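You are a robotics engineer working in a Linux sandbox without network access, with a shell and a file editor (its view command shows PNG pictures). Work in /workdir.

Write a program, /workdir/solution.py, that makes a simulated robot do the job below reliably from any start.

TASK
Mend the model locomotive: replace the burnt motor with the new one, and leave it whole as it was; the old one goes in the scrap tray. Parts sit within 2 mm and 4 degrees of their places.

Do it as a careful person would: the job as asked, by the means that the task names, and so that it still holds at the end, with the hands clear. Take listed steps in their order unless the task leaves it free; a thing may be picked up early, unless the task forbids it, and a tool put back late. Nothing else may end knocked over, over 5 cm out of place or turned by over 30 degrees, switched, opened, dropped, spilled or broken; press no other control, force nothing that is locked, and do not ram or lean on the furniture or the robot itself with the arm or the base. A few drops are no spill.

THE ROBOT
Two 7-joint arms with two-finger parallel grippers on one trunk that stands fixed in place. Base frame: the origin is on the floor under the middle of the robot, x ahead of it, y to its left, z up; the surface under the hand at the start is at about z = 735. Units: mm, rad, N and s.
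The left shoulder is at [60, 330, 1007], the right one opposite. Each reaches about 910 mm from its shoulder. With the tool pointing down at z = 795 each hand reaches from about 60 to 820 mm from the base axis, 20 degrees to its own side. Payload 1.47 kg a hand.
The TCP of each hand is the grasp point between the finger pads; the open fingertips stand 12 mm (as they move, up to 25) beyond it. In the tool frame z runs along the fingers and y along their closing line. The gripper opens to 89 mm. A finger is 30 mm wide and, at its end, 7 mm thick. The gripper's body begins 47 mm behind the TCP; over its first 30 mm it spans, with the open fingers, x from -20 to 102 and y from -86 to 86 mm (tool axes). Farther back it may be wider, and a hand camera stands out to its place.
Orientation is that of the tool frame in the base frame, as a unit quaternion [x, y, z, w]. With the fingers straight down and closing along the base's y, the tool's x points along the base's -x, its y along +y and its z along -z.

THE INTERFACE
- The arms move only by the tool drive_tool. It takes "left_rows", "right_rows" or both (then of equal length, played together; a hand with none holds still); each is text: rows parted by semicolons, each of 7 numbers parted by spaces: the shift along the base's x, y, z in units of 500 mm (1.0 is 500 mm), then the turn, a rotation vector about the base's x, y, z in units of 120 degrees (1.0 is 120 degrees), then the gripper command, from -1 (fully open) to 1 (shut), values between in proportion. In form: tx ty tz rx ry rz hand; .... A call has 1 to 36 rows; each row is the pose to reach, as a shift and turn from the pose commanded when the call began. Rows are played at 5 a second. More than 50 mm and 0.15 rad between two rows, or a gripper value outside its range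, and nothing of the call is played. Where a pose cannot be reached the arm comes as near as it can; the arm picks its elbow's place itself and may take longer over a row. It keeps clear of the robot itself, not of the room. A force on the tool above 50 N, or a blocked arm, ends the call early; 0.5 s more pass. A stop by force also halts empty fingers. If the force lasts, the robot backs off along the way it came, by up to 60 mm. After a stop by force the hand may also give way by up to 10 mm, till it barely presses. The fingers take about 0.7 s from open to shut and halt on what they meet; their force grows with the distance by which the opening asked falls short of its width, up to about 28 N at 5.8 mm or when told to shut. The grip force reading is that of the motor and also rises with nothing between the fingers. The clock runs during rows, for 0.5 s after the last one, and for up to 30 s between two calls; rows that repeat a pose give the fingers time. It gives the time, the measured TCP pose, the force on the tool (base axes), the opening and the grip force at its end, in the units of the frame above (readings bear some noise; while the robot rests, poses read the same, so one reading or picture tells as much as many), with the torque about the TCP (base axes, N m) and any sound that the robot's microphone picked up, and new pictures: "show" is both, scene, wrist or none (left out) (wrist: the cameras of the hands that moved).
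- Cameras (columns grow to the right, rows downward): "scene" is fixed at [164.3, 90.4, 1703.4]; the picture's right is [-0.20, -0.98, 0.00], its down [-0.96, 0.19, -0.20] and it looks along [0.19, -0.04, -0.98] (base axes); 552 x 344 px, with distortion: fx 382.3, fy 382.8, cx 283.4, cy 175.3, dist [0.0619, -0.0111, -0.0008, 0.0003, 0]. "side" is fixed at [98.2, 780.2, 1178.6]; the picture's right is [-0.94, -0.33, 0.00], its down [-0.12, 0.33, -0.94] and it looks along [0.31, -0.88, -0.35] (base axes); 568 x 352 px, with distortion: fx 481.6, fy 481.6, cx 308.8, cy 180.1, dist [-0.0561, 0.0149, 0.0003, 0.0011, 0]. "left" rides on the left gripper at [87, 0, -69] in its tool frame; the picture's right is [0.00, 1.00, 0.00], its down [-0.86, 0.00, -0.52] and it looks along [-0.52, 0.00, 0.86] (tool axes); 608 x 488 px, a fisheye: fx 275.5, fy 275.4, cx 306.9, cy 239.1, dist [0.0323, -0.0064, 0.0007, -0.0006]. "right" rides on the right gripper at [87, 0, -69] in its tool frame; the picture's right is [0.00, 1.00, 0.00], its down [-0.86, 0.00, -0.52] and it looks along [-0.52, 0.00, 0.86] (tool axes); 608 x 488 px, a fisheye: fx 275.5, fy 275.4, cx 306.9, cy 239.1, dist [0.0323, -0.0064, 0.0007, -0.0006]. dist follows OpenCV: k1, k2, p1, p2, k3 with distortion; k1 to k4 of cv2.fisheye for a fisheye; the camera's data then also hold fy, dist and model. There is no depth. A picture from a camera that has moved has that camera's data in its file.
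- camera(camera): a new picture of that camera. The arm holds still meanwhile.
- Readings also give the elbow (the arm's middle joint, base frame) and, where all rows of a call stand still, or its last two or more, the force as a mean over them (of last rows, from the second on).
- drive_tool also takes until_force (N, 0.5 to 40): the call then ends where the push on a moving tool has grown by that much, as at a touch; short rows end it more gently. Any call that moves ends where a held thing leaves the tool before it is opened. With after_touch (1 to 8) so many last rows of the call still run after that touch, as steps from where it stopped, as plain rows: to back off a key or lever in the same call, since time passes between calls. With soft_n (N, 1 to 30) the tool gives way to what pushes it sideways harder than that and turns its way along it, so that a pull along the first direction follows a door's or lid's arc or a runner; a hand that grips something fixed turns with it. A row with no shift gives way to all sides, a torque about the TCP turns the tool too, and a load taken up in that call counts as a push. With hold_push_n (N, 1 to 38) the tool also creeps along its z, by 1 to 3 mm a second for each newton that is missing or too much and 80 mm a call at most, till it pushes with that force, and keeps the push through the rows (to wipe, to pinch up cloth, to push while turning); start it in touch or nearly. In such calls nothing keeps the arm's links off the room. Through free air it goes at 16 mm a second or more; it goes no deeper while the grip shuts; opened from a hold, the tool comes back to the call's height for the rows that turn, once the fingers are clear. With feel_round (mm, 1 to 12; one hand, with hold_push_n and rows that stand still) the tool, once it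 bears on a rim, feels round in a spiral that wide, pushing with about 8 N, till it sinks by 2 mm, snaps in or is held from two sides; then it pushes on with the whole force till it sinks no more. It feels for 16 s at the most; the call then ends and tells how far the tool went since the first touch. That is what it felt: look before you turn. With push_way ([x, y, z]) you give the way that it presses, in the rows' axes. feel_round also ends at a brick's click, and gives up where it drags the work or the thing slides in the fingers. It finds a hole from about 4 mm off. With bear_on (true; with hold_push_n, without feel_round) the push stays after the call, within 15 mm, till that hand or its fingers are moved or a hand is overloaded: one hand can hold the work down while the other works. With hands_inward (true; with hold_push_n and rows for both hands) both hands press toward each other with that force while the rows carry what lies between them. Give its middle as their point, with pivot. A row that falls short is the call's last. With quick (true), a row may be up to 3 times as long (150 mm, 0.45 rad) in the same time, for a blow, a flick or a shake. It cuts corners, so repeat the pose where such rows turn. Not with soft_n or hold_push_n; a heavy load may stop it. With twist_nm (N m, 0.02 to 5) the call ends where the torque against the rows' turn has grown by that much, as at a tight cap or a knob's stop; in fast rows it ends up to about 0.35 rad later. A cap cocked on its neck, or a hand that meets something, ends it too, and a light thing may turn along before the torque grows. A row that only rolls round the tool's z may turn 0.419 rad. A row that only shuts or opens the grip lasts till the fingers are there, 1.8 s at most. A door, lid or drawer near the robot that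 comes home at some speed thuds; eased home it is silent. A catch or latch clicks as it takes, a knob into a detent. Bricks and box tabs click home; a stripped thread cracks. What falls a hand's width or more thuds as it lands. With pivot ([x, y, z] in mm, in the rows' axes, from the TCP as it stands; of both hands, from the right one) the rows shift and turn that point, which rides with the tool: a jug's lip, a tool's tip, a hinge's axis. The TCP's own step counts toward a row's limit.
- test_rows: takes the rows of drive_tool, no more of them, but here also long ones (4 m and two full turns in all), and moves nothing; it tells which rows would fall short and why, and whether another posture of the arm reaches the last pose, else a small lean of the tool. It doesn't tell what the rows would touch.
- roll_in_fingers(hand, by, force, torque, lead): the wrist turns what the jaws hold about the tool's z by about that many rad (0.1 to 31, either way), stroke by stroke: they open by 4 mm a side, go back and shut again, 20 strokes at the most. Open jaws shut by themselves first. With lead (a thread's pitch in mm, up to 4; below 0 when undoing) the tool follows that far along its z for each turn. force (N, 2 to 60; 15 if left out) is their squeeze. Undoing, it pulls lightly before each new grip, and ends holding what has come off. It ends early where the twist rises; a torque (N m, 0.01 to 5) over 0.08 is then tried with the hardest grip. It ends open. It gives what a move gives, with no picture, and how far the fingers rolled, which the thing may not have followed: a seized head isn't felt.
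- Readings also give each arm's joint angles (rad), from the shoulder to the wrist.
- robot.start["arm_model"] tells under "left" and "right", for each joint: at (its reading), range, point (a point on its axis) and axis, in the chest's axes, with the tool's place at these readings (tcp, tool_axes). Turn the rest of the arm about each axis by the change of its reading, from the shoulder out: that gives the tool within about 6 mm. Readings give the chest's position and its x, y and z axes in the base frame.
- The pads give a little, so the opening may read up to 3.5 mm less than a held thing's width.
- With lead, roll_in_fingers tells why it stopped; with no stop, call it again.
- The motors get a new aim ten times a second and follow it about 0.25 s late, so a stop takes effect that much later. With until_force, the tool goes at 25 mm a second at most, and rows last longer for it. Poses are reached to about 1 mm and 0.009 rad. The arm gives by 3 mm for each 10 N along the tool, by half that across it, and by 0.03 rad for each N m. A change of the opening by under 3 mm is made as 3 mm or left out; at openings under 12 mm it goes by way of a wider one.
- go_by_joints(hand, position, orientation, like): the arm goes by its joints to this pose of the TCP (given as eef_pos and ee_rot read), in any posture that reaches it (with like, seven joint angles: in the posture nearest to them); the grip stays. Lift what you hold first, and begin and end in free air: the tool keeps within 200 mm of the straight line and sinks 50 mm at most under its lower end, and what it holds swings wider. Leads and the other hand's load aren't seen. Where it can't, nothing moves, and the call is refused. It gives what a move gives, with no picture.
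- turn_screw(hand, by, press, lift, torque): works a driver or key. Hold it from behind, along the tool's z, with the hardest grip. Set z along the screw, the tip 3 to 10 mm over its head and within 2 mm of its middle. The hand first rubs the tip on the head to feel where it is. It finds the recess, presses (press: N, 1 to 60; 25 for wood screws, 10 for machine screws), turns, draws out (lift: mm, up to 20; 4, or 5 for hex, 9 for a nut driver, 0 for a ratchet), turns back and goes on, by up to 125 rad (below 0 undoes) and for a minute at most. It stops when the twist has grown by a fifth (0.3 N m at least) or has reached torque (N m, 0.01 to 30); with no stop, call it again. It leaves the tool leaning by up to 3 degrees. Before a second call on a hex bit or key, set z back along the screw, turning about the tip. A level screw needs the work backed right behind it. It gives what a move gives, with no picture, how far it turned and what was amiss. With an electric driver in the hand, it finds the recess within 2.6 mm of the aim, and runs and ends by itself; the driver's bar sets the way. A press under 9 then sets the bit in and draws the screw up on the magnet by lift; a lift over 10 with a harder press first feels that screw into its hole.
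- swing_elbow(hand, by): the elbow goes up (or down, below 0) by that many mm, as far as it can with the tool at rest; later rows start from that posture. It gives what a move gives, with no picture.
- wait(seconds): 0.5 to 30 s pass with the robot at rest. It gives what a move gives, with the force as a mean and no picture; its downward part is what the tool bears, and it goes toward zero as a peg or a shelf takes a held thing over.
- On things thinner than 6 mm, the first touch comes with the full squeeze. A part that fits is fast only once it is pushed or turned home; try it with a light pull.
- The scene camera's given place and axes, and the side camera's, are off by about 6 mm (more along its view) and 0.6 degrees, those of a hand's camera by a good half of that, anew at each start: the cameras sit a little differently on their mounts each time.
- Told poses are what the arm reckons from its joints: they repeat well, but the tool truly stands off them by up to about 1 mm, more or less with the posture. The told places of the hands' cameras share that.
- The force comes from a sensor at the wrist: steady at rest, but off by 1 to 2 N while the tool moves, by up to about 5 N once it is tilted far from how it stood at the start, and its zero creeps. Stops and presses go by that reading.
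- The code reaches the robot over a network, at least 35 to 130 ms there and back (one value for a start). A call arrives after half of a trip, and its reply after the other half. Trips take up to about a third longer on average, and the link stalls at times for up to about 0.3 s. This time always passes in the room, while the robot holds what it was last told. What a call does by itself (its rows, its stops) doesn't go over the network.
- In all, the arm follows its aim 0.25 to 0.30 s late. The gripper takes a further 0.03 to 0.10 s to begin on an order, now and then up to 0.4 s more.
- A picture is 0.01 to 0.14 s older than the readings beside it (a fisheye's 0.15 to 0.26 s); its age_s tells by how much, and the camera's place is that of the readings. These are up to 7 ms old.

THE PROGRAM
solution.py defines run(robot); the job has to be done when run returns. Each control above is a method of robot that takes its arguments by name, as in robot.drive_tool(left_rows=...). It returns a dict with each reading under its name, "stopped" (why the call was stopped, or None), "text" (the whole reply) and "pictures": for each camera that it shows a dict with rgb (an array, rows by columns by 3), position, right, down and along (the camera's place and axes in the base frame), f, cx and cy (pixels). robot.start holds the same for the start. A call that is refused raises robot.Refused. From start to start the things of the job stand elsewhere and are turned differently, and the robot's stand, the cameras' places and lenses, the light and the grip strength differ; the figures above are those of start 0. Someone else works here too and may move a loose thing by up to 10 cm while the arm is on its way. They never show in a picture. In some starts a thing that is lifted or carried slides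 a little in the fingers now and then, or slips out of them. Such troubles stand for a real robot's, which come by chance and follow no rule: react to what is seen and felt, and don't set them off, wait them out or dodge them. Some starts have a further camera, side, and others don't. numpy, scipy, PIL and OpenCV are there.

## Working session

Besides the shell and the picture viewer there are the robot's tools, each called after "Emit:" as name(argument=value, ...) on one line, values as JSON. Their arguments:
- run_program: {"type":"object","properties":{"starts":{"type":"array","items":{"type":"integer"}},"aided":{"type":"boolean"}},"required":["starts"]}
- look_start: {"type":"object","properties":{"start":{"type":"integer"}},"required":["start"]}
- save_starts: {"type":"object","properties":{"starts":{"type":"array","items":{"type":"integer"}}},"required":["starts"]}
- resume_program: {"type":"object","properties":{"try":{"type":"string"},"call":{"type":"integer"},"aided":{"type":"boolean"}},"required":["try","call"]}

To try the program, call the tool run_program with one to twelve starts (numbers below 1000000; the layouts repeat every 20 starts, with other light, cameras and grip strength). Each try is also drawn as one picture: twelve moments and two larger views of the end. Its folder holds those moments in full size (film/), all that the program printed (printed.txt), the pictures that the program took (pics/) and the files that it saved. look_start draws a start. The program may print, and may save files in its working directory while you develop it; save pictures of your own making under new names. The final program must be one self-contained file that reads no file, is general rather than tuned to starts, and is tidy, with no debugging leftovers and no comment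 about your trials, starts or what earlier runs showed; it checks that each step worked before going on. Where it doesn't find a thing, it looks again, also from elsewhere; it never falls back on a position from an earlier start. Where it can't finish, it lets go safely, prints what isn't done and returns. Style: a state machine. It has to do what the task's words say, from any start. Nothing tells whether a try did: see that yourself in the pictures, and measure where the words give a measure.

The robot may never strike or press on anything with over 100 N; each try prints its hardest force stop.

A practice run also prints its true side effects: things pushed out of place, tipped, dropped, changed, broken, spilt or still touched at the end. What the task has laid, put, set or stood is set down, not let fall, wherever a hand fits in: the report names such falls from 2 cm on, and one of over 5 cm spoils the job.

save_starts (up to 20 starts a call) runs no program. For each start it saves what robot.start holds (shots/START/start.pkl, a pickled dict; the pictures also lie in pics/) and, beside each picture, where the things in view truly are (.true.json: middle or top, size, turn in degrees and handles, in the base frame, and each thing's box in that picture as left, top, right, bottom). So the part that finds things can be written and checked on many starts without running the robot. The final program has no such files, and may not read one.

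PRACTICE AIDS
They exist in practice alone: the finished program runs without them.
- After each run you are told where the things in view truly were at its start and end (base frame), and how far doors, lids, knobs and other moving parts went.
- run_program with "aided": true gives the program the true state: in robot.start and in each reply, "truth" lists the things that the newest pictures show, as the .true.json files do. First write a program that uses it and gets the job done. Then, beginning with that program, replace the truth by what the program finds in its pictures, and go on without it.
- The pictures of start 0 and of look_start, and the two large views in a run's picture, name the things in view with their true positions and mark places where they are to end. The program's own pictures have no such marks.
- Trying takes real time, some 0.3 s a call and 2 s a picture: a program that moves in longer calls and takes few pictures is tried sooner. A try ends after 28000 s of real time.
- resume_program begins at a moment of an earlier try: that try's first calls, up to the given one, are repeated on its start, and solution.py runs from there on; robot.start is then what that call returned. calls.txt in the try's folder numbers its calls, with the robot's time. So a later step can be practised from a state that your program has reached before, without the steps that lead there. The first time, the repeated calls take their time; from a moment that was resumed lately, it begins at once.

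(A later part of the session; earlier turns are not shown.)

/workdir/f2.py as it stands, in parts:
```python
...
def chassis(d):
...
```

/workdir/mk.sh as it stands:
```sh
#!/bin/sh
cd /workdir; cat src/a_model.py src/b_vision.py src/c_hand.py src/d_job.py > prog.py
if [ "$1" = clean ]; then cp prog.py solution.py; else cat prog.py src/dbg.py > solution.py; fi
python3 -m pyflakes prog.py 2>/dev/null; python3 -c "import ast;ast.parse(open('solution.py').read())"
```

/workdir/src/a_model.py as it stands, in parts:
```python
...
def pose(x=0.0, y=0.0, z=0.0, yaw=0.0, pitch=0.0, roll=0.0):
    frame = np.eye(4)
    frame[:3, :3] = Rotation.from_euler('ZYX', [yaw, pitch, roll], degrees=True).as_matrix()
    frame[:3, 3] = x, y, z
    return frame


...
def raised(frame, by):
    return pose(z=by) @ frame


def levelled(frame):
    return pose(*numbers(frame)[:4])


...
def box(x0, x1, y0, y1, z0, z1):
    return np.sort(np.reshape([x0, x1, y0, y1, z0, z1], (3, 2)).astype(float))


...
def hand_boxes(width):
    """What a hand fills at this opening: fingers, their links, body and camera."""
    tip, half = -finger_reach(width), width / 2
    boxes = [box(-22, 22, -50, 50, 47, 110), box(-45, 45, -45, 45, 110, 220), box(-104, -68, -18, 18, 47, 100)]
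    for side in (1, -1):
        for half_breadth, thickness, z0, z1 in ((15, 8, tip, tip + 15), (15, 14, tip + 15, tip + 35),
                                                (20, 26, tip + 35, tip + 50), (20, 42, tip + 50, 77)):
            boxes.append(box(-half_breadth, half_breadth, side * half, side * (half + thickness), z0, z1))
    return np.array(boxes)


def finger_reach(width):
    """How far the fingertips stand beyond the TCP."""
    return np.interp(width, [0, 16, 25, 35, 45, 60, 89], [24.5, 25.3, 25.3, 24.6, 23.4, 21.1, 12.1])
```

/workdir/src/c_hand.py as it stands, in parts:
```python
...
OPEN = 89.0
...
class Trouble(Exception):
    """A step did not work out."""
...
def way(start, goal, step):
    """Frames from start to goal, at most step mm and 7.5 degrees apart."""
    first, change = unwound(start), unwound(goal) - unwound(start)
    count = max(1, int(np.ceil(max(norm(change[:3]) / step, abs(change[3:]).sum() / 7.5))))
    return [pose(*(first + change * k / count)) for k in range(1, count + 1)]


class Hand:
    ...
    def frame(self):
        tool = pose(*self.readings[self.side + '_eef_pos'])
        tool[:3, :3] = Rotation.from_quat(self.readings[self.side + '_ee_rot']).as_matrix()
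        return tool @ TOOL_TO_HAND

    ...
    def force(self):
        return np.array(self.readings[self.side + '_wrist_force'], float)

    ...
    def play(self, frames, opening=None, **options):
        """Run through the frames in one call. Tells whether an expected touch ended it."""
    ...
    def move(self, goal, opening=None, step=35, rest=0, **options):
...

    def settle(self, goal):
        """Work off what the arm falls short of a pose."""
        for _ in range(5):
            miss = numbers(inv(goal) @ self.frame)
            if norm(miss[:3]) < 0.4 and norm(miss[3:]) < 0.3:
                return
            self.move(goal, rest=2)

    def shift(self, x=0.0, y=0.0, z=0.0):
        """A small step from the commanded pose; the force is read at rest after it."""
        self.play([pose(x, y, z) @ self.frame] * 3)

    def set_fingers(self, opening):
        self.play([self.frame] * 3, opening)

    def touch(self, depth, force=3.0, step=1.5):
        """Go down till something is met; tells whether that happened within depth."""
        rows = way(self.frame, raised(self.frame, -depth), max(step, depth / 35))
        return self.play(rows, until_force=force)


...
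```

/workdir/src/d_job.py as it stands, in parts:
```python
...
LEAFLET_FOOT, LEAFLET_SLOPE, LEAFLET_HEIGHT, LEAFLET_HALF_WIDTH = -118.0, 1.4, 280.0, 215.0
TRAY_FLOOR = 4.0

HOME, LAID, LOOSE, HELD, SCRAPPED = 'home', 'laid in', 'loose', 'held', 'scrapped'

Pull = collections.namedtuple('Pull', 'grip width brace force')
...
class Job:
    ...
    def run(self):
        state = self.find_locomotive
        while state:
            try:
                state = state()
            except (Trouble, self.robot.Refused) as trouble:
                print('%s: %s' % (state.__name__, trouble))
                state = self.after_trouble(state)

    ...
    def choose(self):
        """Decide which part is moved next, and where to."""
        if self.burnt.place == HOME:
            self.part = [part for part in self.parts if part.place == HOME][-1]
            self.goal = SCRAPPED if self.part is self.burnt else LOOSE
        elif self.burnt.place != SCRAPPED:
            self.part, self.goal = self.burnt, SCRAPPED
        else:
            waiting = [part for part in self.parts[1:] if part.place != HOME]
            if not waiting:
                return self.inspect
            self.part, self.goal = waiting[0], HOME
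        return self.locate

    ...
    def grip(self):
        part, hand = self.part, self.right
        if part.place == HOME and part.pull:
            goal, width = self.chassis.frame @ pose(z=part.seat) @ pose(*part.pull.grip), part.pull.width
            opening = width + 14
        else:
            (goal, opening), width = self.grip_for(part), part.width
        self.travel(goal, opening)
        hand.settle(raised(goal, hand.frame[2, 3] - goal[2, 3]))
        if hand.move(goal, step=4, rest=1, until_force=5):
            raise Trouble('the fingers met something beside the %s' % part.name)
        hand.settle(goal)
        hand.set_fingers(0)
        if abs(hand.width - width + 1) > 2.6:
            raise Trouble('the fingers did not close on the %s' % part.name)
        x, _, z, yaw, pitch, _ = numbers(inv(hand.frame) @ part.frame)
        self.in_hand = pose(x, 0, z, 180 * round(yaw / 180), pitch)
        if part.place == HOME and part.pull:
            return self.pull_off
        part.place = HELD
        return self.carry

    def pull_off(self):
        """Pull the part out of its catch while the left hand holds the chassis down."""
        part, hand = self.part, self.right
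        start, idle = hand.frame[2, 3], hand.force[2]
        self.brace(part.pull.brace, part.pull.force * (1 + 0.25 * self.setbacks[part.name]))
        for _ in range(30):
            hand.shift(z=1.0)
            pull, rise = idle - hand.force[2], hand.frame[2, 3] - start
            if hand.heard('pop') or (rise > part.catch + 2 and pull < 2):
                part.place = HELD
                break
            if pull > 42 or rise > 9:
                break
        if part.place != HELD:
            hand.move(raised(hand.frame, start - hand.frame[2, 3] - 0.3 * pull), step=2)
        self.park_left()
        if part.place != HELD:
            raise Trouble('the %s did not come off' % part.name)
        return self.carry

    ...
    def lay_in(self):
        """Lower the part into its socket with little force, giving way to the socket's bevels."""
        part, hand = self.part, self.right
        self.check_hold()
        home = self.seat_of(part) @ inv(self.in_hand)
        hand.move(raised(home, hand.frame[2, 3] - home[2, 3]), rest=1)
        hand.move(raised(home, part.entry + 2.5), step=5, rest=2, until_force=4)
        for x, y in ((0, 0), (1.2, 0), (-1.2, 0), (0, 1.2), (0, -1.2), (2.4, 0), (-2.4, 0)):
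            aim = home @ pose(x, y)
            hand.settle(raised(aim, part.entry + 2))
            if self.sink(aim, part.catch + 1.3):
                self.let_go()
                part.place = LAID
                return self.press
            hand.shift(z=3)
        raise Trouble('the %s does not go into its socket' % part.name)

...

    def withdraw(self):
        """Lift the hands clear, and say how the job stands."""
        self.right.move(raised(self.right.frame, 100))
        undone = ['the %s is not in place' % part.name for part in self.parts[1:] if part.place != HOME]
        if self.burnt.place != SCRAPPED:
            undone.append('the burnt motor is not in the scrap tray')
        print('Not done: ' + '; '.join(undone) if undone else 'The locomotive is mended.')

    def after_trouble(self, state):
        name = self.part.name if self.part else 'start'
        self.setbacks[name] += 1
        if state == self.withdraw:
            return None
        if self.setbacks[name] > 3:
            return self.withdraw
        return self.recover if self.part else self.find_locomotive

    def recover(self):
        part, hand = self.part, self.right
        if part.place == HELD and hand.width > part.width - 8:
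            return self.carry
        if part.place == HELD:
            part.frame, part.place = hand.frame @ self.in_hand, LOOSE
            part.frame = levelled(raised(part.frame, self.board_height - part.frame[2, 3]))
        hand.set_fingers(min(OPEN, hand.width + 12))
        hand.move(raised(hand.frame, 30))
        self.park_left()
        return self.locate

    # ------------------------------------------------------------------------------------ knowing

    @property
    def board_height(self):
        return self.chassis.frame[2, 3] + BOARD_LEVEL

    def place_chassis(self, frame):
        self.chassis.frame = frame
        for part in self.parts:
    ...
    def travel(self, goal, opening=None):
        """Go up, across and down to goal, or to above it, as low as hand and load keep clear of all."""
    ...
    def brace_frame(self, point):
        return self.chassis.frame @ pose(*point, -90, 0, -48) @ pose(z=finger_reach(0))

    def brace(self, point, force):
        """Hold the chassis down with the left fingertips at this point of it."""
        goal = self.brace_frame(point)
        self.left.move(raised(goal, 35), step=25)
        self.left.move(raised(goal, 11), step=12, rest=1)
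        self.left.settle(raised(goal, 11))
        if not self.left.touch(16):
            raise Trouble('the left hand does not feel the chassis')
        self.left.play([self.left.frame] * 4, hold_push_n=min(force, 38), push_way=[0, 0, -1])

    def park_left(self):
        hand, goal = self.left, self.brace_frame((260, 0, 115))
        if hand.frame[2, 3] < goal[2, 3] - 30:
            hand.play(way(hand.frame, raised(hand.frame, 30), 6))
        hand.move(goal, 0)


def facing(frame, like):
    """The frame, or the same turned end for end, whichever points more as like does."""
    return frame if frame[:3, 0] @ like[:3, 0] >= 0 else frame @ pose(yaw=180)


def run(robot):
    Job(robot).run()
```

```bash
cd /workdir; grep -v TRUTH runs/015_start0/log.txt | cut -c1-190 | head -120
```

```text
STATE find_locomotive None t=0.0 mount 
    1 r n4 [ 446.6 -121.1 1042.6    0.     0.     0. ] e [0. 0. 0. 0. 0. 0.] F [ 0.   0.1 -0.1] T [-0.01, 0.0, 0.0] w 88.8 L0.1  show
  SPOT v1 h43 r320 [447.5  17.5 769.  -90. ] 0.66
    2 l n7 [447.2 295.2 900.2  -0.   -0.3 -47.9] e [-0.3 -0.2 -0.5 -0.2 -0.2  0.1] F [0.1 0.2 0.1] T [-0.07, 0.01, -0.03] w 0.0 L0.1 
STATE measure_locomotive None t=4.2 mount 
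    3 r n9 [472.6  17.7 894.    0.    0.    0. ] e [0.1 0.2 0.  0.  0.  0. ] F [-0.1  0.3  0.4] T [-0.03, -0.03, 0.0] w 88.8 L-0.1 
    4 r n4 [472.3  17.2 893.7   0.    0.    0. ] e [-0.3 -0.5 -0.3  0.   0.   0. ] F [0.1 0.  0.3] T [0.01, 0.01, 0.0] w 88.8 L0.2  show
  SPOT v2 h43 r38 [449.9  17.9 769.  -90. ] 0.64
  FIT v2 h43 [446.   14.1 769.5  90.2  -0.   -0.1] chg [-3.8  3.9  0.5  0.2 -0.  -0.1] sup 0.92 slack 9 7
    5 r n2 [485.8  14.5 849.3   0.    0.    0. ] e [ 0.3  0.4  0.3 -0.2  0.   0. ] F [0.1 0.2 0.2] T [-0.02, 0.01, 0.0] w 88.8 L-0.1 
    6 r n4 [485.4  14.2 849.2   0.    0.    0. ] e [-0.4 -0.3 -0.1  0.   0.   0. ] F [0.  0.2 0.1] T [-0.03, -0.01, 0.0] w 88.8 L0.0  show
  FIT v3 h43 [445.4  14.1 769.3  90.2   0.1  -0. ] chg [ 0.1  0.1  0.3 -0.   0.1 -0. ] sup 0.92 slack 9 7
    7 r n1 [485.3  14.  853.5   0.    0.    0. ] e [-0.1 -0.2 -0.5  0.   0.   0. ] F [-0.1  0.1  0.1] T [0.0, -0.01, 0.0] w 88.8 L0.1 
    8 r n12 [446.    4.2 854.7 -89.5   0.2   0.1] e [0.  0.5 0.7 0.2 0.2 0.1] F [0.1 0.3 0.1] T [-0.04, 0.01, 0.0] w 88.8 L-0.3 
    9 r n4 [446.    4.5 854.7 -89.4   0.2   0.1] e [-0.3  0.  -0.   0.2  0.  -0. ] F [0.  0.1 0.1] T [-0.01, 0.0, 0.0] w 88.8 L-0.1  show
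  FIT v4 h43 [449.4  19.8 769.1  90.2  -0.   -0.2] chg [ 5.5 -4.   0.1 -0.1 -0.  -0.2] sup 0.80 slack 9 7
    10 r n1 [445.9   4.6 858.8 -89.4   0.2   0.2] e [-0.1 -0.1 -0.2  0.  -0.   0.2] F [-0.3  0.1 -0.2] T [-0.02, -0.05, 0.0] w 88.8 L-0.1 
    11 r n13 [ 395.    14.9  859.3 -180.    -0.1   -0.2] e [ 0.1 -0.1  0.3 -0.2 -0.1 -0.2] F [-0.1  0.1  0. ] T [-0.01, -0.02, -0.01] w 88.8 L-0.1 
    12 r n4 [ 395.2   14.8  859.2 -179.9   -0.1   -0.2] e [-0.2  0.1 -0.1  0.1 -0.   0. ] F [-0.1  0.1  0.3] T [0.0, -0.02, -0.01] w 88.8 L-0.3  show
  FIT v5 h43 [449.8  15.1 769.2  90.3  -0.    0.3] chg [ 0.   0.3  0.2  0.  -0.   0.3] sup 0.80 slack 9 7
    13 r n3 [ 395.2   14.6  893.6 -179.9   -0.1   -0.2] e [-0.   0.2 -0.4 -0.   0.   0. ] F [-0.2  0.2  0. ] T [-0.03, -0.03, -0.01] w 88.8 L0.0 
    14 r n13 [ 450.2   35.1  894.4 -270.    -0.2    0.1] e [ 0.1 -0.2  0.4 -0.1 -0.2  0.1] F [-0.2  0.2  0.2] T [-0.03, -0.04, 0.0] w 88.8 L0.2 
    15 r n4 [ 450.    34.9  894.3 -269.8   -0.2    0.1] e [-0.2  0.2 -0.1  0.2  0.   0. ] F [-0.2  0.3  0.1] T [-0.04, -0.03, 0.0] w 88.8 L0.0  show
  FIT v6 h43 [450.   14.9 769.3  90.   -0.   -0. ] chg [-0.2  0.   0.3 -0.1 -0.  -0. ] sup 0.86 slack 4 3
    16 r n2 [ 449.8   24.8  847.  -270.3    0.1   -0.1] e [-0.2  0.2  0.  -0.4  0.1 -0.1] F [-0.2  0.4  0.1] T [-0.05, -0.03, 0.0] w 88.8 L-0.1 
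    17 r n4 [ 449.8   24.7  847.  -270.3    0.1   -0.2] e [-0.1 -0.  -0.  -0.  -0.  -0.2] F [0.1 0.2 0.2] T [-0.02, 0.01, 0.0] w 88.8 L0.0  show
  FIT v7 h43 [449.9  14.8 769.3  89.9   0.1  -0. ] chg [-0.2  0.1  0.3 -0.1  0.1 -0. ] sup 0.70 slack 4 3
    18 r n6 [ 450.1   15.3  855.9 -269.8   -0.     0.2] e [ 0.3 -0.1 -0.4  0.2 -0.   0.2] F [-0.1  0.2  0. ] T [-0.02, -0.01, 0.0] w 0.0 L0.2 
    19 r n3 [ 450.    15.4  848.2 -269.8   -0.     0.2] e [ 0.4  0.  -0.1  0.2 -0.   0.2] F [0.  0.  0.2] T [0.0, -0.01, 0.0] w 0.0 L0.1 
    20 r n27 [ 449.9   15.7  835.9 -269.8   -0.     0.2] e [ 0.3  0.1 14.7 -0.   0.  -0. ] F [0.1 0.3 0.7] T [-0.03, 0.0, 0.0] w 0.0 L-0.2 stopped in row 15 (right hand): the force on the to
    21 r n3 [ 449.9   15.7  835.9 -269.8   -0.     0.2] e [ 0.   0.   0.6 -0.   0.  -0. ] F [-0.8 -0.2  2.9] T [-0.04, -0.04, 0.0] w 0.0 L0.1 
    22 r n1 [ 450.    14.8  855.3 -269.8   -0.     0.2] e [-0.9 -0.1 -0.6 -0.   0.  -0. ] F [-0.3  0.1 -0.2] T [-0.02, -0.04, 0.0] w 0.0 L0.0 
STATE survey None t=40.8 mount [ 0.9  3.7  3.4  0.2 -0.1  0.2]
    23 r n10 [ 450.2   14.5  998.5 -269.8   -0.     0.2] e [-0.3 -0.2 -0.1 -0.   0.  -0. ] F [-0.1  0.2  0.1] T [-0.02, -0.02, 0.0] w 0.0 L0.1 
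    24 r n3 [ 429.2  -33.6  998.9 -270.2    0.     0.2] e [ 1.4  0.7  0.3 -0.1  0.   0.2] F [-0.2  0.2  0.1] T [-0.03, -0.03, -0.01] w 0.0 L0.2 
    25 r n4 [ 429.7  -33.8  998.9 -270.3    0.1    0.1] e [-0.2 -0.5  0.  -0.2  0.1 -0.1] F [-0.1  0.3  0.1] T [-0.04, -0.02, 0.0] w 0.0 L0.0  show
  SPOT v8 h25 r340 [332.9 177.9 743.6 -90. ] 0.79
  SPOT v8 h20 r340 [388.6 -28.4 743.6   5. ] 0.61
STATE choose None t=46.2 mount 
STATE locate shell t=46.2 mount 
    26 r n7 [ 450.3   26.3  843.8 -270.3   -0.2   -0.1] e [-0.7 -0.3 -0.6 -0.3 -0.2 -0.1] F [ 0.1  0.1 -0.1] T [0.0, 0.01, 0.0] w 88.8 L0.0 
    27 r n4 [ 450.3   26.2  844.2 -270.3   -0.2   -0.2] e [-0.1 -0.   0.4  0.   0.1 -0.1] F [-0.1  0.1  0.1] T [-0.01, -0.02, 0.0] w 88.8 L0.1  show
  FIT v9 h43 [450.2  14.8 768.7  89.9   0.1   0. ] chg [-0.1 -0.2  0.1 -0.1  0.1  0. ] sup 0.73 slack 5 1.5
STATE grip shell t=50.9 mount 
    28 r n3 [ 450.    77.6  838.9 -269.8    0.2   -0.1] e [ 0.8  0.4  0.3  0.3  0.2 -0.1] F [-0.1  0.3  0.2] T [-0.04, -0.01, 0.0] w 44.7 L0.0 
    29 r n3 [ 450.5   76.6  799.2 -269.8    0.2    0. ] e [-0.2 -0.1 -0.4  0.3  0.2  0. ] F [-0.2  0.1  0.1] T [-0.02, -0.04, 0.01] w 44.7 L-0.1 
    30 r n3 [ 450.3   76.6  799.1 -270.3   -0.3   -0.2] e [-0.2  0.1 -0.1 -0.2 -0.3 -0.2] F [-0.2  0.   0.3] T [0.0, -0.04, 0.0] w 44.7 L-0.2 
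    31 r n3 [ 450.3   76.7  799.2 -270.4    0.2   -0.1] e [-0.1  0.1  0.  -0.3  0.2 -0.1] F [0.  0.1 0.2] T [-0.02, 0.01, 0.0] w 44.7 L0.1 
    32 r n3 [ 450.4   76.5  799.2 -269.8   -0.4    0.2] e [-0.3 -0.   0.   0.3 -0.4  0.2] F [-0.2  0.1  0. ] T [-0.01, -0.03, 0.0] w 44.7 L0.1 
    33 r n3 [ 450.8   77.3  799.1 -270.4    0.2   -0.1] e [ 0.5 -0.4 -0.1 -0.3  0.2 -0.1] F [-0.1  0.1  0.3] T [-0.01, -0.03, 0.0] w 44.7 L0.0 
    34 r n3 [ 450.4   76.3  799.1 -269.9    0.2   -0.1] e [-0.5 -0.  -0.1  0.2  0.2 -0.1] F [-0.1  0.3  0.1] T [-0.03, -0.02, 0.0] w 44.7 L0.0 
    35 r n2 [ 450.2   77.4  800.1 -270.4   -0.4    0.2] e [ 0.6  0.2  0.5 -0.3 -0.4  0.2] F [-0.2  0.4 -0.1] T [-0.06, -0.03, 0.0] w 44.7 L0.0  until_force
    36 r n3 [ 450.9   76.2  799.5 -269.9    0.2   -0.1] e [-0.6 -0.5 -0.1  0.2  0.2 -0.1] F [-0.3  0.2  0.1] T [-0.03, -0.04, 0.0] w 44.7 L-0.2 
    37 r n3 [ 450.    77.3  799.1 -269.9    0.2   -0.1] e [ 0.5  0.4 -0.5  0.2  0.2 -0.1] F [-0.3  0.   0.3] T [0.0, -0.04, 0.0] w 44.7 L0.0 
    38 r n3 [ 450.5   76.6  800.4 -270.4   -0.3   -0.2] e [-0.2 -0.1  0.8 -0.3 -0.3 -0.2] F [-0.1  0.4 -0.2] T [-0.06, -0.01, 0.0] w 44.7 L-0.1 
    39 r n3 [ 450.5   76.7  799.1 -269.8    0.1    0.4] e [-0.1 -0.1 -0.5  0.3  0.1  0.4] F [-0.2  0.2  0. ] T [-0.02, -0.04, 0.0] w 44.7 L-0.1 
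    40 r n3 [ 449.6   76.9  800.1 -270.4    0.2   -0.1] e [ 0.1  0.8  0.5 -0.3  0.2 -0.1] F [-0.1  0.3  0. ] T [-0.04, -0.03, -0.01] w 44.7 L0.0 
    41 r n3 [ 450.1   76.6  800.1 -270.3   -0.3   -0.2] e [-0.3 -0.5 -0.   0.1 -0.6 -0.1] F [ 1.6 -0.2  0.2] T [-0.04, -0.05, 0.08] w 30.3 L0.2 
STATE pull_off shell t=68.2 mount 
    42 l n8 [454.4 130.5 823.6   0.5  -0.5 -49.3] e [ 3.9  2.   7.6  0.  -0.8 -1.3] F [-1.6 16.2  9. ] T [-1.05, -0.06, -0.1] w 0.0 L9.0 
TROUBLE pull_off the left hand cannot reach its pose
STATE recover shell t=70.4 mount 
    43 r n3 [ 451.2   71.   796.9 -270.6   -0.9   -0.1] e [-3.7  0.  -2.9  0.2  0.3 -0.2] F [-1.3 -9.5 -1.9] T [0.67, -0.1, 0.03] w 42.3 L1.7 
    44 r n1 [ 449.9   76.9  829.9 -270.3   -0.3   -0.3] e [ 5.9  1.4  2.9  0.3  0.6 -0.2] F [0.  0.5 0. ] T [-0.06, 0.0, -0.02] w 42.3 L-0.2 
    45 l n5 [450.5 123.7 847.3  -0.1   0.2 -48.1] e [ 0.1  1.9 -1.6  0.2  0.2  0.1] F [ 2.5  1.7 -9.1] T [-0.24, 0.14, -0.09] w 0.0 L-9.1 
    46 l n6 [450.9 293.  903.2  -0.1  -0.  -48. ] e [ 0.  -2.4  2.1 -0.  -0.  -0. ] F [ 0.4  0.3 -0.1] T [-0.09, 0.02, -0.07] w 0.0 L-0.1 
STATE locate shell t=76.3 mount 
    47 r n1 [ 449.9   77.3  844.3 -270.2   -0.2   -0.3] e [ 0.6  0.3 -0.1  0.2 -0.  -0.2] F [-0.2  0.   0.1] T [0.0, -0.04, -0.01] w 42.3 L-0.2 
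    48 r n3 [ 450.5   26.7  844.6 -270.3    0.2    0.3] e [-0.1 -0.2  0.2 -0.2  0.2  0.3] F [-0.1  0.2  0.2] T [-0.03, -0.03, 0.0] w 88.8 L-0.2 
    49 r n4 [ 450.8   26.4  844.3 -270.3    0.2    0.3] e [-0.3 -0.3 -0.3  0.   0.  -0. ] F [ 0.   0.4 -0.1] T [-0.06, -0.01, 0.0] w 88.8 L0.1  show
  FIT v10 h43 [450.5  13.8 768.6  89.2   0.1   0. ] chg [-1.1 -0.2  0.  -0.7  0.1  0. ] sup 0.76 slack 5 1.5
STATE grip shell t=79.7 mount 
    50 r n2 [ 451.1   75.6  839.  -270.8   -0.2   -0.2] e [-0.2  0.2  0.3 -0.  -0.2 -0.2] F [-0.1  0.2  0. ] T [-0.04, -0.02, 0.0] w 44.4 L0.0 
    51 r n3 [ 451.1   76.1  799.  -270.8   -0.    -0.2] e [ 0.3  0.2 -0.6 -0.  -0.  -0.2] F [0.  0.1 0.1] T [-0.02, 0.0, 0.0] w 44.4 L0.1 
    52 r n3 [ 451.1   76.3  799.2 -270.6   -0.1   -0.1] e [ 0.5  0.2  0.2  0.2 -0.1 -0.1] F [0.  0.4 0.1] T [-0.05, -0.01, 0.0] w 44.4 L-0.1 
    53 r n3 [ 451.6   74.9  799.4 -270.8   -0.1   -0.1] e [-0.9 -0.3  0.4 -0.  -0.1 -0.1] F [-0.2  0.3  0. ] T [-0.05, -0.03, 0.0] w 44.4 L0.2 
    54 r n3 [ 452.    76.   799.3 -270.6    0.3    0.5] e [ 0.2 -0.7  0.3  0.2  0.3  0.5] F [0.  0.4 0. ] T [-0.04, -0.01, 0.0] w 44.4 L0.0 
    55 r n3 [ 450.9   76.   798.8 -271.1   -0.1   -0.1] e [ 0.2  0.4 -0.2 -0.3 -0.1 -0.1] F [-0.1  0.3  0.1] T [-0.04, -0.01, 0.0] w 44.4 L0.0 
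    56 r n3 [ 450.9   76.   798.8 -270.6   -0.1   -0.1] e [ 0.2  0.4 -0.2  0.2 -0.1 -0.1] F [0.  0.5 0.3] T [-0.07, 0.01, 0.0] w 44.4 L0.0 
    57 r n2 [ 451.8   76.   799.9 -270.6   -0.1   -0.1] e [ 0.2 -0.5  0.3  0.2 -0.1 -0.1] F [0.  0.2 0.2] T [-0.03, -0.01, 0.0] w 44.4 L-0.2  until_force
    58 r n3 [ 450.7   75.1  798.9 -271.1   -0.1   -0.1] e [-0.7  0.6 -0.7 -0.3 -0.1 -0.1] F [0.  0.2 0. ] T [-0.03, 0.0, 0.0] w 44.4 L0.0 
    59 r n3 [ 452.    76.   799.9 -270.6    0.4    0.1] e [ 0.2 -0.7  0.3  0.2  0.4  0.1] F [ 0.   0.2 -0.2] T [-0.02, -0.01, 0.0] w 44.4 L-0.3 
    60 r n3 [ 450.9   75.9  799.9 -270.6   -0.1   -0.1] e [ 0.1  0.4  0.3  0.2 -0.1 -0.1] F [-0.1  0.  -0.2] T [0.0, -0.02, 0.0] w 44.4 L-0.1 
    61 r n3 [ 450.9   76.1  799.1 -271.2   -0.1   -0.1] e [ 0.3  0.4 -0.5 -0.4 -0.1 -0.1] F [ 0.   0.2 -0.1] T [-0.02, 0.0, 0.0] w 44.4 L-0.4 
    62 r n3 [ 451.6   75.5  800.  -270.6   -0.1    0.4] e [-0.3 -0.3  0.4  0.2 -0.1  0.4] F [0.1 0.2 0. ] T [-0.03, 0.01, 0.0] w 44.4 L-0.3 
    63 r n3 [ 451.2   75.6  800.2 -270.6   -0.2    0.4] e [ 0.1  0.4  0.2  0.  -0.2  0. ] F [-0.9  0.   0.5] T [0.01, 0.01, -0.02] w 30.3 L-0.1 
STATE pull_off shell t=97.2 mount 
    64 l n8 [455.9 129.2 823.2  -0.2  -0.5 -49.4] e [ 3.8  2.2  7.2  0.1 -0.8 -1.4] F [-2.1 16.9  8.8] T [-1.14, -0.11, -0.09] w 0.0 L8.8 
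TROUBLE pull_off the left hand cannot reach its pose
STATE recover shell t=99.5 mount 
    65 r n3 [ 453.1   68.7  797.6 -270.9   -0.6    0.2] e [-4.8 -1.  -2.4  0.1  0.4 -0.7] F [-0.7 -9.  -2.1] T [0.63, -0.02, 0.02] w 42.3 L1.9 
    66 r n1 [ 451.5   75.4  829.6 -270.5   -0.1    0.1] e [ 6.7  1.7  1.9  0.4  0.6 -0.1] F [-0.2  0.4  0.2] T [-0.05, -0.02, 0.0] w 42.3 L-0.1 
    67 l n5 [452.  122.1 847.4  -0.7   0.2 -48.1] e [-0.1  1.4 -1.5  0.2  0.2 -0. ] F [ 2.3  0.7 -9.4] T [-0.2, 0.13, -0.06] w 0.0 L-9.4 
    68 l n6 [454.4 292.1 902.6  -0.9  -0.4 -48.2] e [ 0.  -1.8  1.9 -0.4 -0.2 -0.2] F [ 0.2  0.3 -0.2] T [-0.09, 0.02, -0.06] w 0.0 L-0.2 
STATE locate shell t=105.2 mount 
    69 r n1 [ 451.2   75.1  844.6 -270.6   -0.1    0.2] e [0.1 0.  0.2 0.2 0.  0. ] F [ 0.1 -0.1  0. ] T [0.01, 0.02, -0.01] w 42.3 L0.0 
    70 r n2 [ 449.9   26.5  844.7 -270.6   -0.1   -0.2] e [ 0.7  0.7  0.3  0.2 -0.1 -0.2] F [0.  0.4 0.3] T [-0.06, 0.0, -0.01] w 88.8 L-0.2 
    71 r n4 [ 451.1   26.1  844.4 -270.6    0.1   -0.2] e [-0.4 -1.2 -0.3  0.   0.2 -0. ] F [-0.1  0.3  0.2] T [-0.03, -0.01, 0.0] w 88.8 L-0.2  show
  FIT v11 h43 [450.8  12.1 768.7  89.2   0.2   0.1] chg [-1.6 -0.4  0.1  0.   0.2  0.1] sup 0.78 slack 5 1.5
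STATE grip shell t=108.5 mount 
    72 r n2 [ 452.5   74.   838.1 -271.     0.     0.2] e [-0.1 -0.8 -0.5 -0.2  0.   0.2] F [ 0.   0.1 -0.1] T [-0.02, -0.01, 0.0] w 44.1 L-0.3 
    73 r n3 [ 450.8   73.6  799.4 -270.8   -0.1    0.2] e [-0.6  0.8 -0.2 -0.  -0.1  0.2] F [0.1 0.2 0. ] T [-0.02, 0.01, 0.01] w 44.1 L-0.3 
    74 r n3 [ 451.9   74.8  799.5 -270.8   -0.    -0.2] e [ 0.7 -0.2  0.1 -0.  -0.  -0.2] F [-0.1  0.3 -0.2] T [-0.04, -0.02, 0.0] w 44.1 L-0.1 
    75 r n3 [ 451.6   73.7  799.6 -270.8   -0.    -0.2] e [-0.4  0.   0.2 -0.  -0.  -0.2] F [-0.2  0.1  0. ] T [-0.01, -0.03, 0.0] w 44.1 L-0.2 
    76 r n3 [ 451.9   74.8  799.5 -270.8   -0.1    0.2] e [ 0.7 -0.2  0.1 -0.  -0.1  0.2] F [-0.1  0.2  0.1] T [-0.03, -0.02, 0.01] w 44.1 L-0.2 
    77 r n3 [ 451.6   73.8  799.8 -270.8   -0.    -0.2] e [-0.3  0.   0.4 -0.  -0.  -0.2] F [-0.2  0.2  0. ] T [-0.02, -0.03, 0.0] w 44.1 L-0.1 
    78 r n3 [ 451.6   73.9  799.8 -270.8   -0.    -0.2] e [-0.2  0.   0.4 -0.  -0.  -0.2] F [-0.2  0.2  0.1] T [-0.03, -0.02, 0.0] w 44.1 L-0.3 
    79 r n2 [ 451.6   73.9  799.8 -270.8   -0.2    0.3] e [-0.2  0.   0.2 -0.  -0.2  0.3] F [-0.3  0.6 -0.1] T [-0.08, -0.04, 0.0] w 44.1 L-0.1  until_force
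    80 r n3 [ 451.5   74.2  798.7 -270.8    0.6   -0.1] e [ 0.1  0.2 -0.9 -0.   0.6 -0.1] F [-0.1  0.3  0. ] T [-0.03, -0.02, 0.0] w 44.1 L-0.2 
    81 r n3 [ 451.6   73.9  799.7 -270.8   -0.    -0.2] e [-0.2  0.   0.1 -0.  -0.  -0.2] F [-0.2  0.2  0.1] T [-0.03, -0.03, 0.0] w 44.1 L-0.1 
    82 r n3 [ 451.7   73.9  799.7 -270.8   -0.    -0.2] e [ 0.  -0.1 -0.   0.   0.  -0. ] F [-0.2  0.2  0.1] T [-0.03, -0.05, 0.0] w 30.3 L-0.4 
STATE pull_off shell t=121.8 mount 
    83 l n8 [455.7 128.  824.   -0.2  -0.5 -49.7] e [ 3.3  1.8  8.   0.1 -0.8 -1.7] F [-2.4 17.8  8.8] T [-1.24, -0.09, -0.08] w 0.0 L8.8 
TROUBLE pull_off the left hand cannot reach its pose
STATE recover shell t=124.1 mount 
    84 r n3 [ 452.7   68.   796.5 -271.1   -1.1    0. ] e [-4.5 -0.5 -2.8 -0.2 -0.1 -0.2] F [-1.7 -8.7 -2.9] T [0.57, -0.12, 0.06] w 42.3 L2.9 
    85 r n1 [ 452.    74.   829.5 -271.    -0.4   -0.1] e [ 6.   0.8  2.9  0.2  0.7 -0.1] F [-0.2  0.1  0.2] T [-0.01, -0.01, 0.0] w 42.3 L-0.3 
    86 l n5 [452.3 121.2 847.8  -0.7   0.2 -48.3] e [ 0.1  2.  -0.8  0.2  0.1 -0. ] F [ 2.3  1.4 -9.3] T [-0.21, 0.12, -0.06] w 0.0 L-9.3 
    87 l n6 [454.2 290.  902.8  -0.9  -0.2 -47.6] e [-0.5 -2.3  1.6 -0.2 -0.   0.4] F [ 0.6  0.2 -0.4] T [-0.09, 0.06, -0.1] w 0.0 L-0.4 
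STATE locate shell t=129.7 mount 
```

View /workdir/runs/015_start0/film.png

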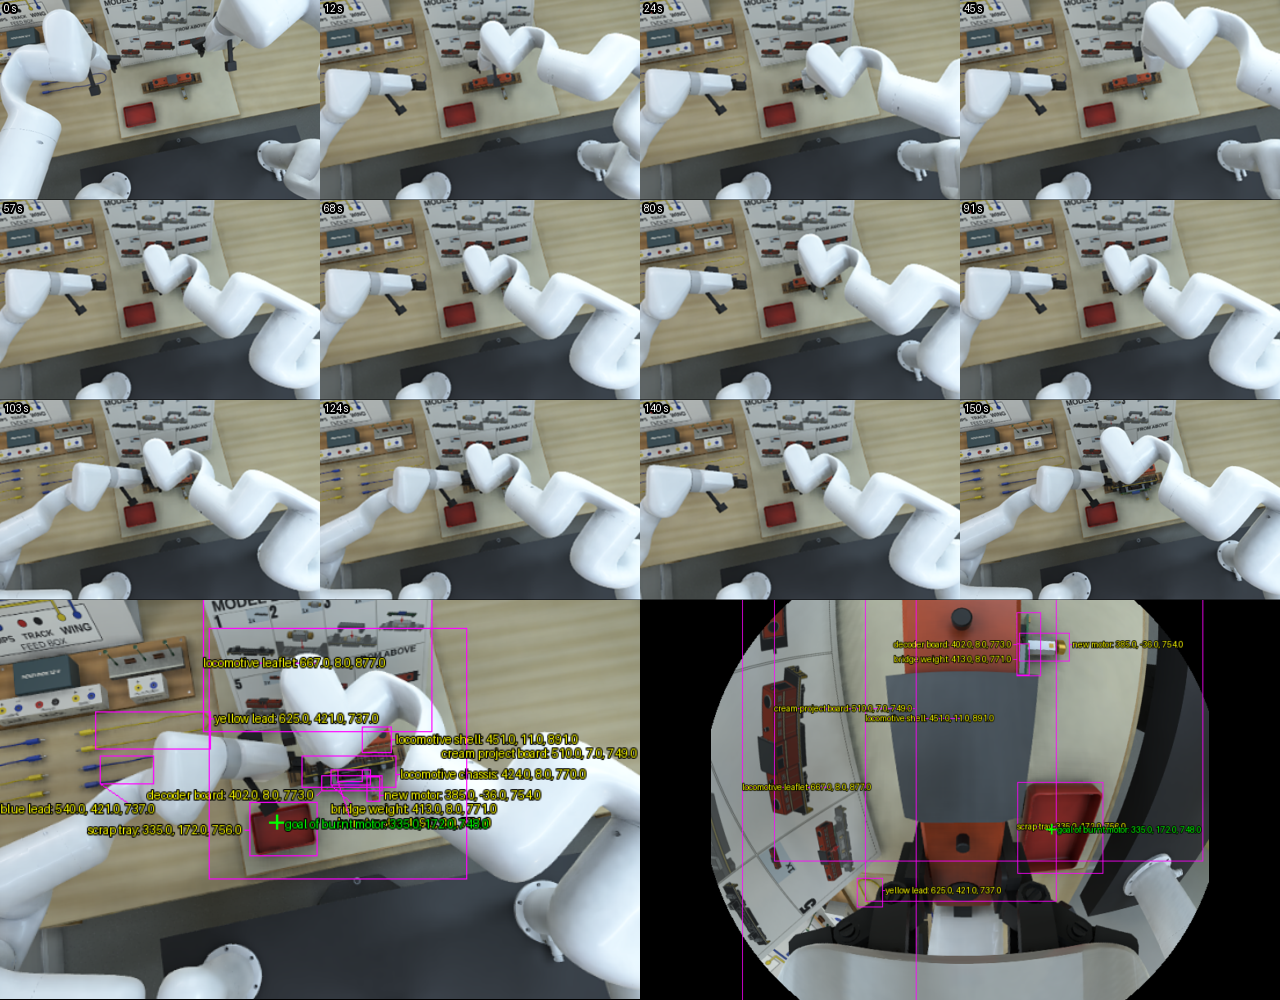

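```bash
cd /workdir
python3 - <<'E'
s=open('src/a_model.py').read()
s=s.replace("boxes = [box(-22, 22, -50, 50, 47, 110), box(-45, 45, -45, 45, 110, 220), box(-104, -68, -18, 18, 47, 100)]","boxes = [box(-22, 22, -50, 50, 47, 77), box(-45, 45, -45, 45, 77, 220), box(-104, -68, -18, 18, 47, 100)]")
s=s.replace("""((15, 8, tip, tip + 15), (15, 14, tip + 15, tip + 35),
                                                (20, 26, tip + 35, tip + 50), (20, 42, tip + 50, 77)):""","""((15, 8, tip, tip + 15), (15, 14, tip + 15, tip + 35),
                                                (20, 26, tip + 35, tip + 48), (20, 56 - 0.3 * half, tip + 48, 77)):""")
open('src/a_model.py','w').write(s)
s=open('src/c_hand.py').read()
a=s.index('    def settle('); b=s.index('    def shift(')
s=s[:a]+s[b:]
open('src/c_hand.py','w').write(s)
s=open('src/d_job.py').read()
s=s.replace('''        self.travel(goal, opening)
        hand.settle(raised(goal, hand.frame[2, 3] - goal[2, 3]))
        if hand.move(goal, step=4, rest=1, until_force=5):
            raise Trouble('the fingers met something beside the %s' % part.name)
        hand.settle(goal)
        hand.set_fingers(0)
''','''        self.travel(raised(goal, part.frame[2, 3] + part.shape.height + finger_reach(opening) + 5 - goal[2, 3]), opening)
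        hand.move(raised(goal, hand.frame[2, 3] - goal[2, 3]), rest=1)
        if hand.move(goal, step=4, rest=1, until_force=5):
            raise Trouble('the fingers met something beside the %s' % part.name)
        hand.set_fingers(0)
''')
s=s.replace("hand.settle(raised(aim, part.entry + 2))","hand.move(raised(aim, part.entry + 2), rest=2)")
a=s.index('    def withdraw('); b=s.index('    # ------------------------------------------------------------------------------------ knowing')
s=s[:a]+'''    def withdraw(self):
        """Lift the hands clear, and say how the job stands."""
        try:
            self.free_hands()
            self.right.move(raised(self.right.frame, 80))
        except (Trouble, self.robot.Refused) as trouble:
            print('The hands may not be clear: %s' % trouble)
        undone = ['the %s is not in place' % part.name for part in self.parts[1:] if part.place != HOME]
        if self.burnt.place != SCRAPPED:
            undone.append('the burnt motor is not in the scrap tray')
        print('Not done: ' + '; '.join(undone) if undone else 'The locomotive is mended.')

    def recover(self):
        """After a step that failed: try it again from a safe state, or give up with empty hands."""
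        part, hand = self.part, self.right
        self.setbacks[part] += 1
        if self.setbacks[part] > TRIES + 2 or (part is None and self.setbacks[part] > TRIES):
            return self.withdraw
        if part is None:
            self.free_hands()
            return self.find_locomotive
        if part.place == HELD and hand.width > part.width - 8:
            if self.setbacks[part] > TRIES:
                self.goal = LOOSE
            return self.carry
        if part.place == HELD:
            part.frame, part.place = hand.frame @ self.in_hand, LOOSE
            part.frame = levelled(raised(part.frame, self.board_height - part.frame[2, 3]))
        self.free_hands()
        return self.withdraw if self.setbacks[part] > TRIES else self.locate

'''+s[b:]
s=s.replace("state = self.after_trouble(state)","state = self.recover")
s=s.replace("self.setbacks[part.name]","self.setbacks[part]")
s=s.replace('''        """Decide which part is moved next, and where to."""
''','''        """Decide which part is moved next, and where to."""
        if self.setbacks[self.part] > TRIES:
            return self.withdraw
''')
s=s.replace("TRAY_FLOOR = 4.0\n","TRAY_FLOOR = 4.0\n\nTRIES = 4\n")
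a=s.index('    def brace(self'); b=s.index('def facing(')
s=s[:a]+'''    def brace(self, point, force):
        """Hold the chassis down with the left fingertips. They come in low, under the right wrist."""
        self.left.move(self.brace_frame(np.add(point, (45, 0, 14))), step=25)
        self.left.move(self.brace_frame(np.add(point, (0, 0, 10))), step=10, rest=1)
        if not self.left.touch(14):
            raise Trouble('the left hand does not feel the chassis')
        self.left.play([self.left.frame] * 4, hold_push_n=min(force, 38), push_way=[0, 0, -1])

    def park_left(self):
        hand, goal = self.left, self.brace_frame((260, 0, 115))
        if hand.frame[2, 3] < goal[2, 3] - 60:
            up = raised(hand.frame, 6 + 0.25 * max(hand.force[2], 0))
            hand.play(way(hand.frame, up, 3) + [up])
            hand.move(pose(*self.chassis.frame[:3, 0] * 45) @ raised(hand.frame, 5), step=12)
        hand.move(goal, 0)

    def free_hands(self):
        """Let go of whatever the right hand grips, and take both hands off the work."""
        hand = self.right
        if hand.opening == 0 and hand.width > 3:
            hand.set_fingers(min(OPEN, hand.width + 11))
        if self.chassis.frame is not None:
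            self.park_left()
        hand.move(raised(hand.frame, 35), step=12)


'''+s[b:]
open('src/d_job.py','w').write(s)
E
./mk.sh; cat > lg.sh <<'E'
#!/bin/sh
# lg.sh run [pattern] : compact log
cd /workdir; grep -E "${2:-STATE|TROUBLE}" runs/$1*/log.txt -h | sed 's/ mount *$//; s/  */ /g; s/\[ /[/g' | cut -c1-${3:-170}
E
chmod +x lg.sh
```

```text
(no output)
```

Emit:
run_program(starts=[0], aided=true)

```text
start 0: the program ran to its end; ended at 558 s after 409 calls; force stops 0; side effects: none; picture: runs/016_start0/film.png
truly, at the start (base frame, mm): new motor middle [389.0, -29.0, 754.0], turned -175.0 degrees; locomotive shell middle [450.0, 15.0, 790.0], turned -90.0 degrees; scrap tray top [335.0, 180.0, 748.0], turned -90.0 degrees; scrap tray middle [335.0, 180.0, 756.0], turned -90.0 degrees; locomotive chassis middle [450.0, 15.0, 770.0], turned -90.0 degrees; blue lead middle [540.0, 421.0, 737.0]; locomotive leaflet middle [667.0, 15.0, 877.0], turned -90.0 degrees; cream project board middle [510.0, 15.0, 749.0], turned -90.0 degrees; yellow lead middle [625.0, 421.0, 737.0]; blue plug middle [520.0, 574.0, 741.0], turned 180.0 degrees; blue plug middle [560.0, 574.0, 741.0], turned -180.0 degrees; yellow plug middle [605.0, 574.0, 741.0], turned -180.0 degrees; yellow plug middle [645.0, 574.0, 741.0], turned 180.0 degrees
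truly, at the end (base frame, mm): new motor middle [449.0, 15.0, 777.0], turned 90.0 degrees; bridge weight middle [515.0, -112.0, 755.0], turned -91.0 degrees; decoder board middle [377.0, -149.0, 753.0], turned -90.0 degrees; locomotive shell middle [308.0, 4.0, 765.0], turned -90.0 degrees; burnt motor middle [336.0, 180.0, 758.0], turned -90.0 degrees; scrap tray top [336.0, 181.0, 748.0], turned -90.0 degrees; scrap tray middle [336.0, 181.0, 756.0], turned -90.0 degrees; blue lead middle [540.0, 421.0, 737.0]; locomotive chassis middle [450.0, 16.0, 772.0], turned -90.0 degrees; yellow lead middle [625.0, 421.0, 737.0]; cream project board middle [511.0, 16.0, 749.0], turned -90.0 degrees; locomotive leaflet middle [668.0, 16.0, 877.0], turned -90.0 degrees; blue plug middle [520.0, 574.0, 741.0], turned 180.0 degrees; blue plug middle [560.0, 574.0, 741.0], turned -180.0 degrees; yellow plug middle [605.0, 574.0, 741.0], turned -180.0 degrees; yellow plug middle [645.0, 574.0, 741.0], turned 180.0 degrees
press: the right hand cannot reach its pose
press: the right hand cannot reach its pose
press: the right hand cannot reach its pose
press: the right hand cannot reach its pose
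press: the new motor is not in its socket
Not done: the new motor is not in place; the weight is not in place; the decoder is not in place; the shell is not in place
```

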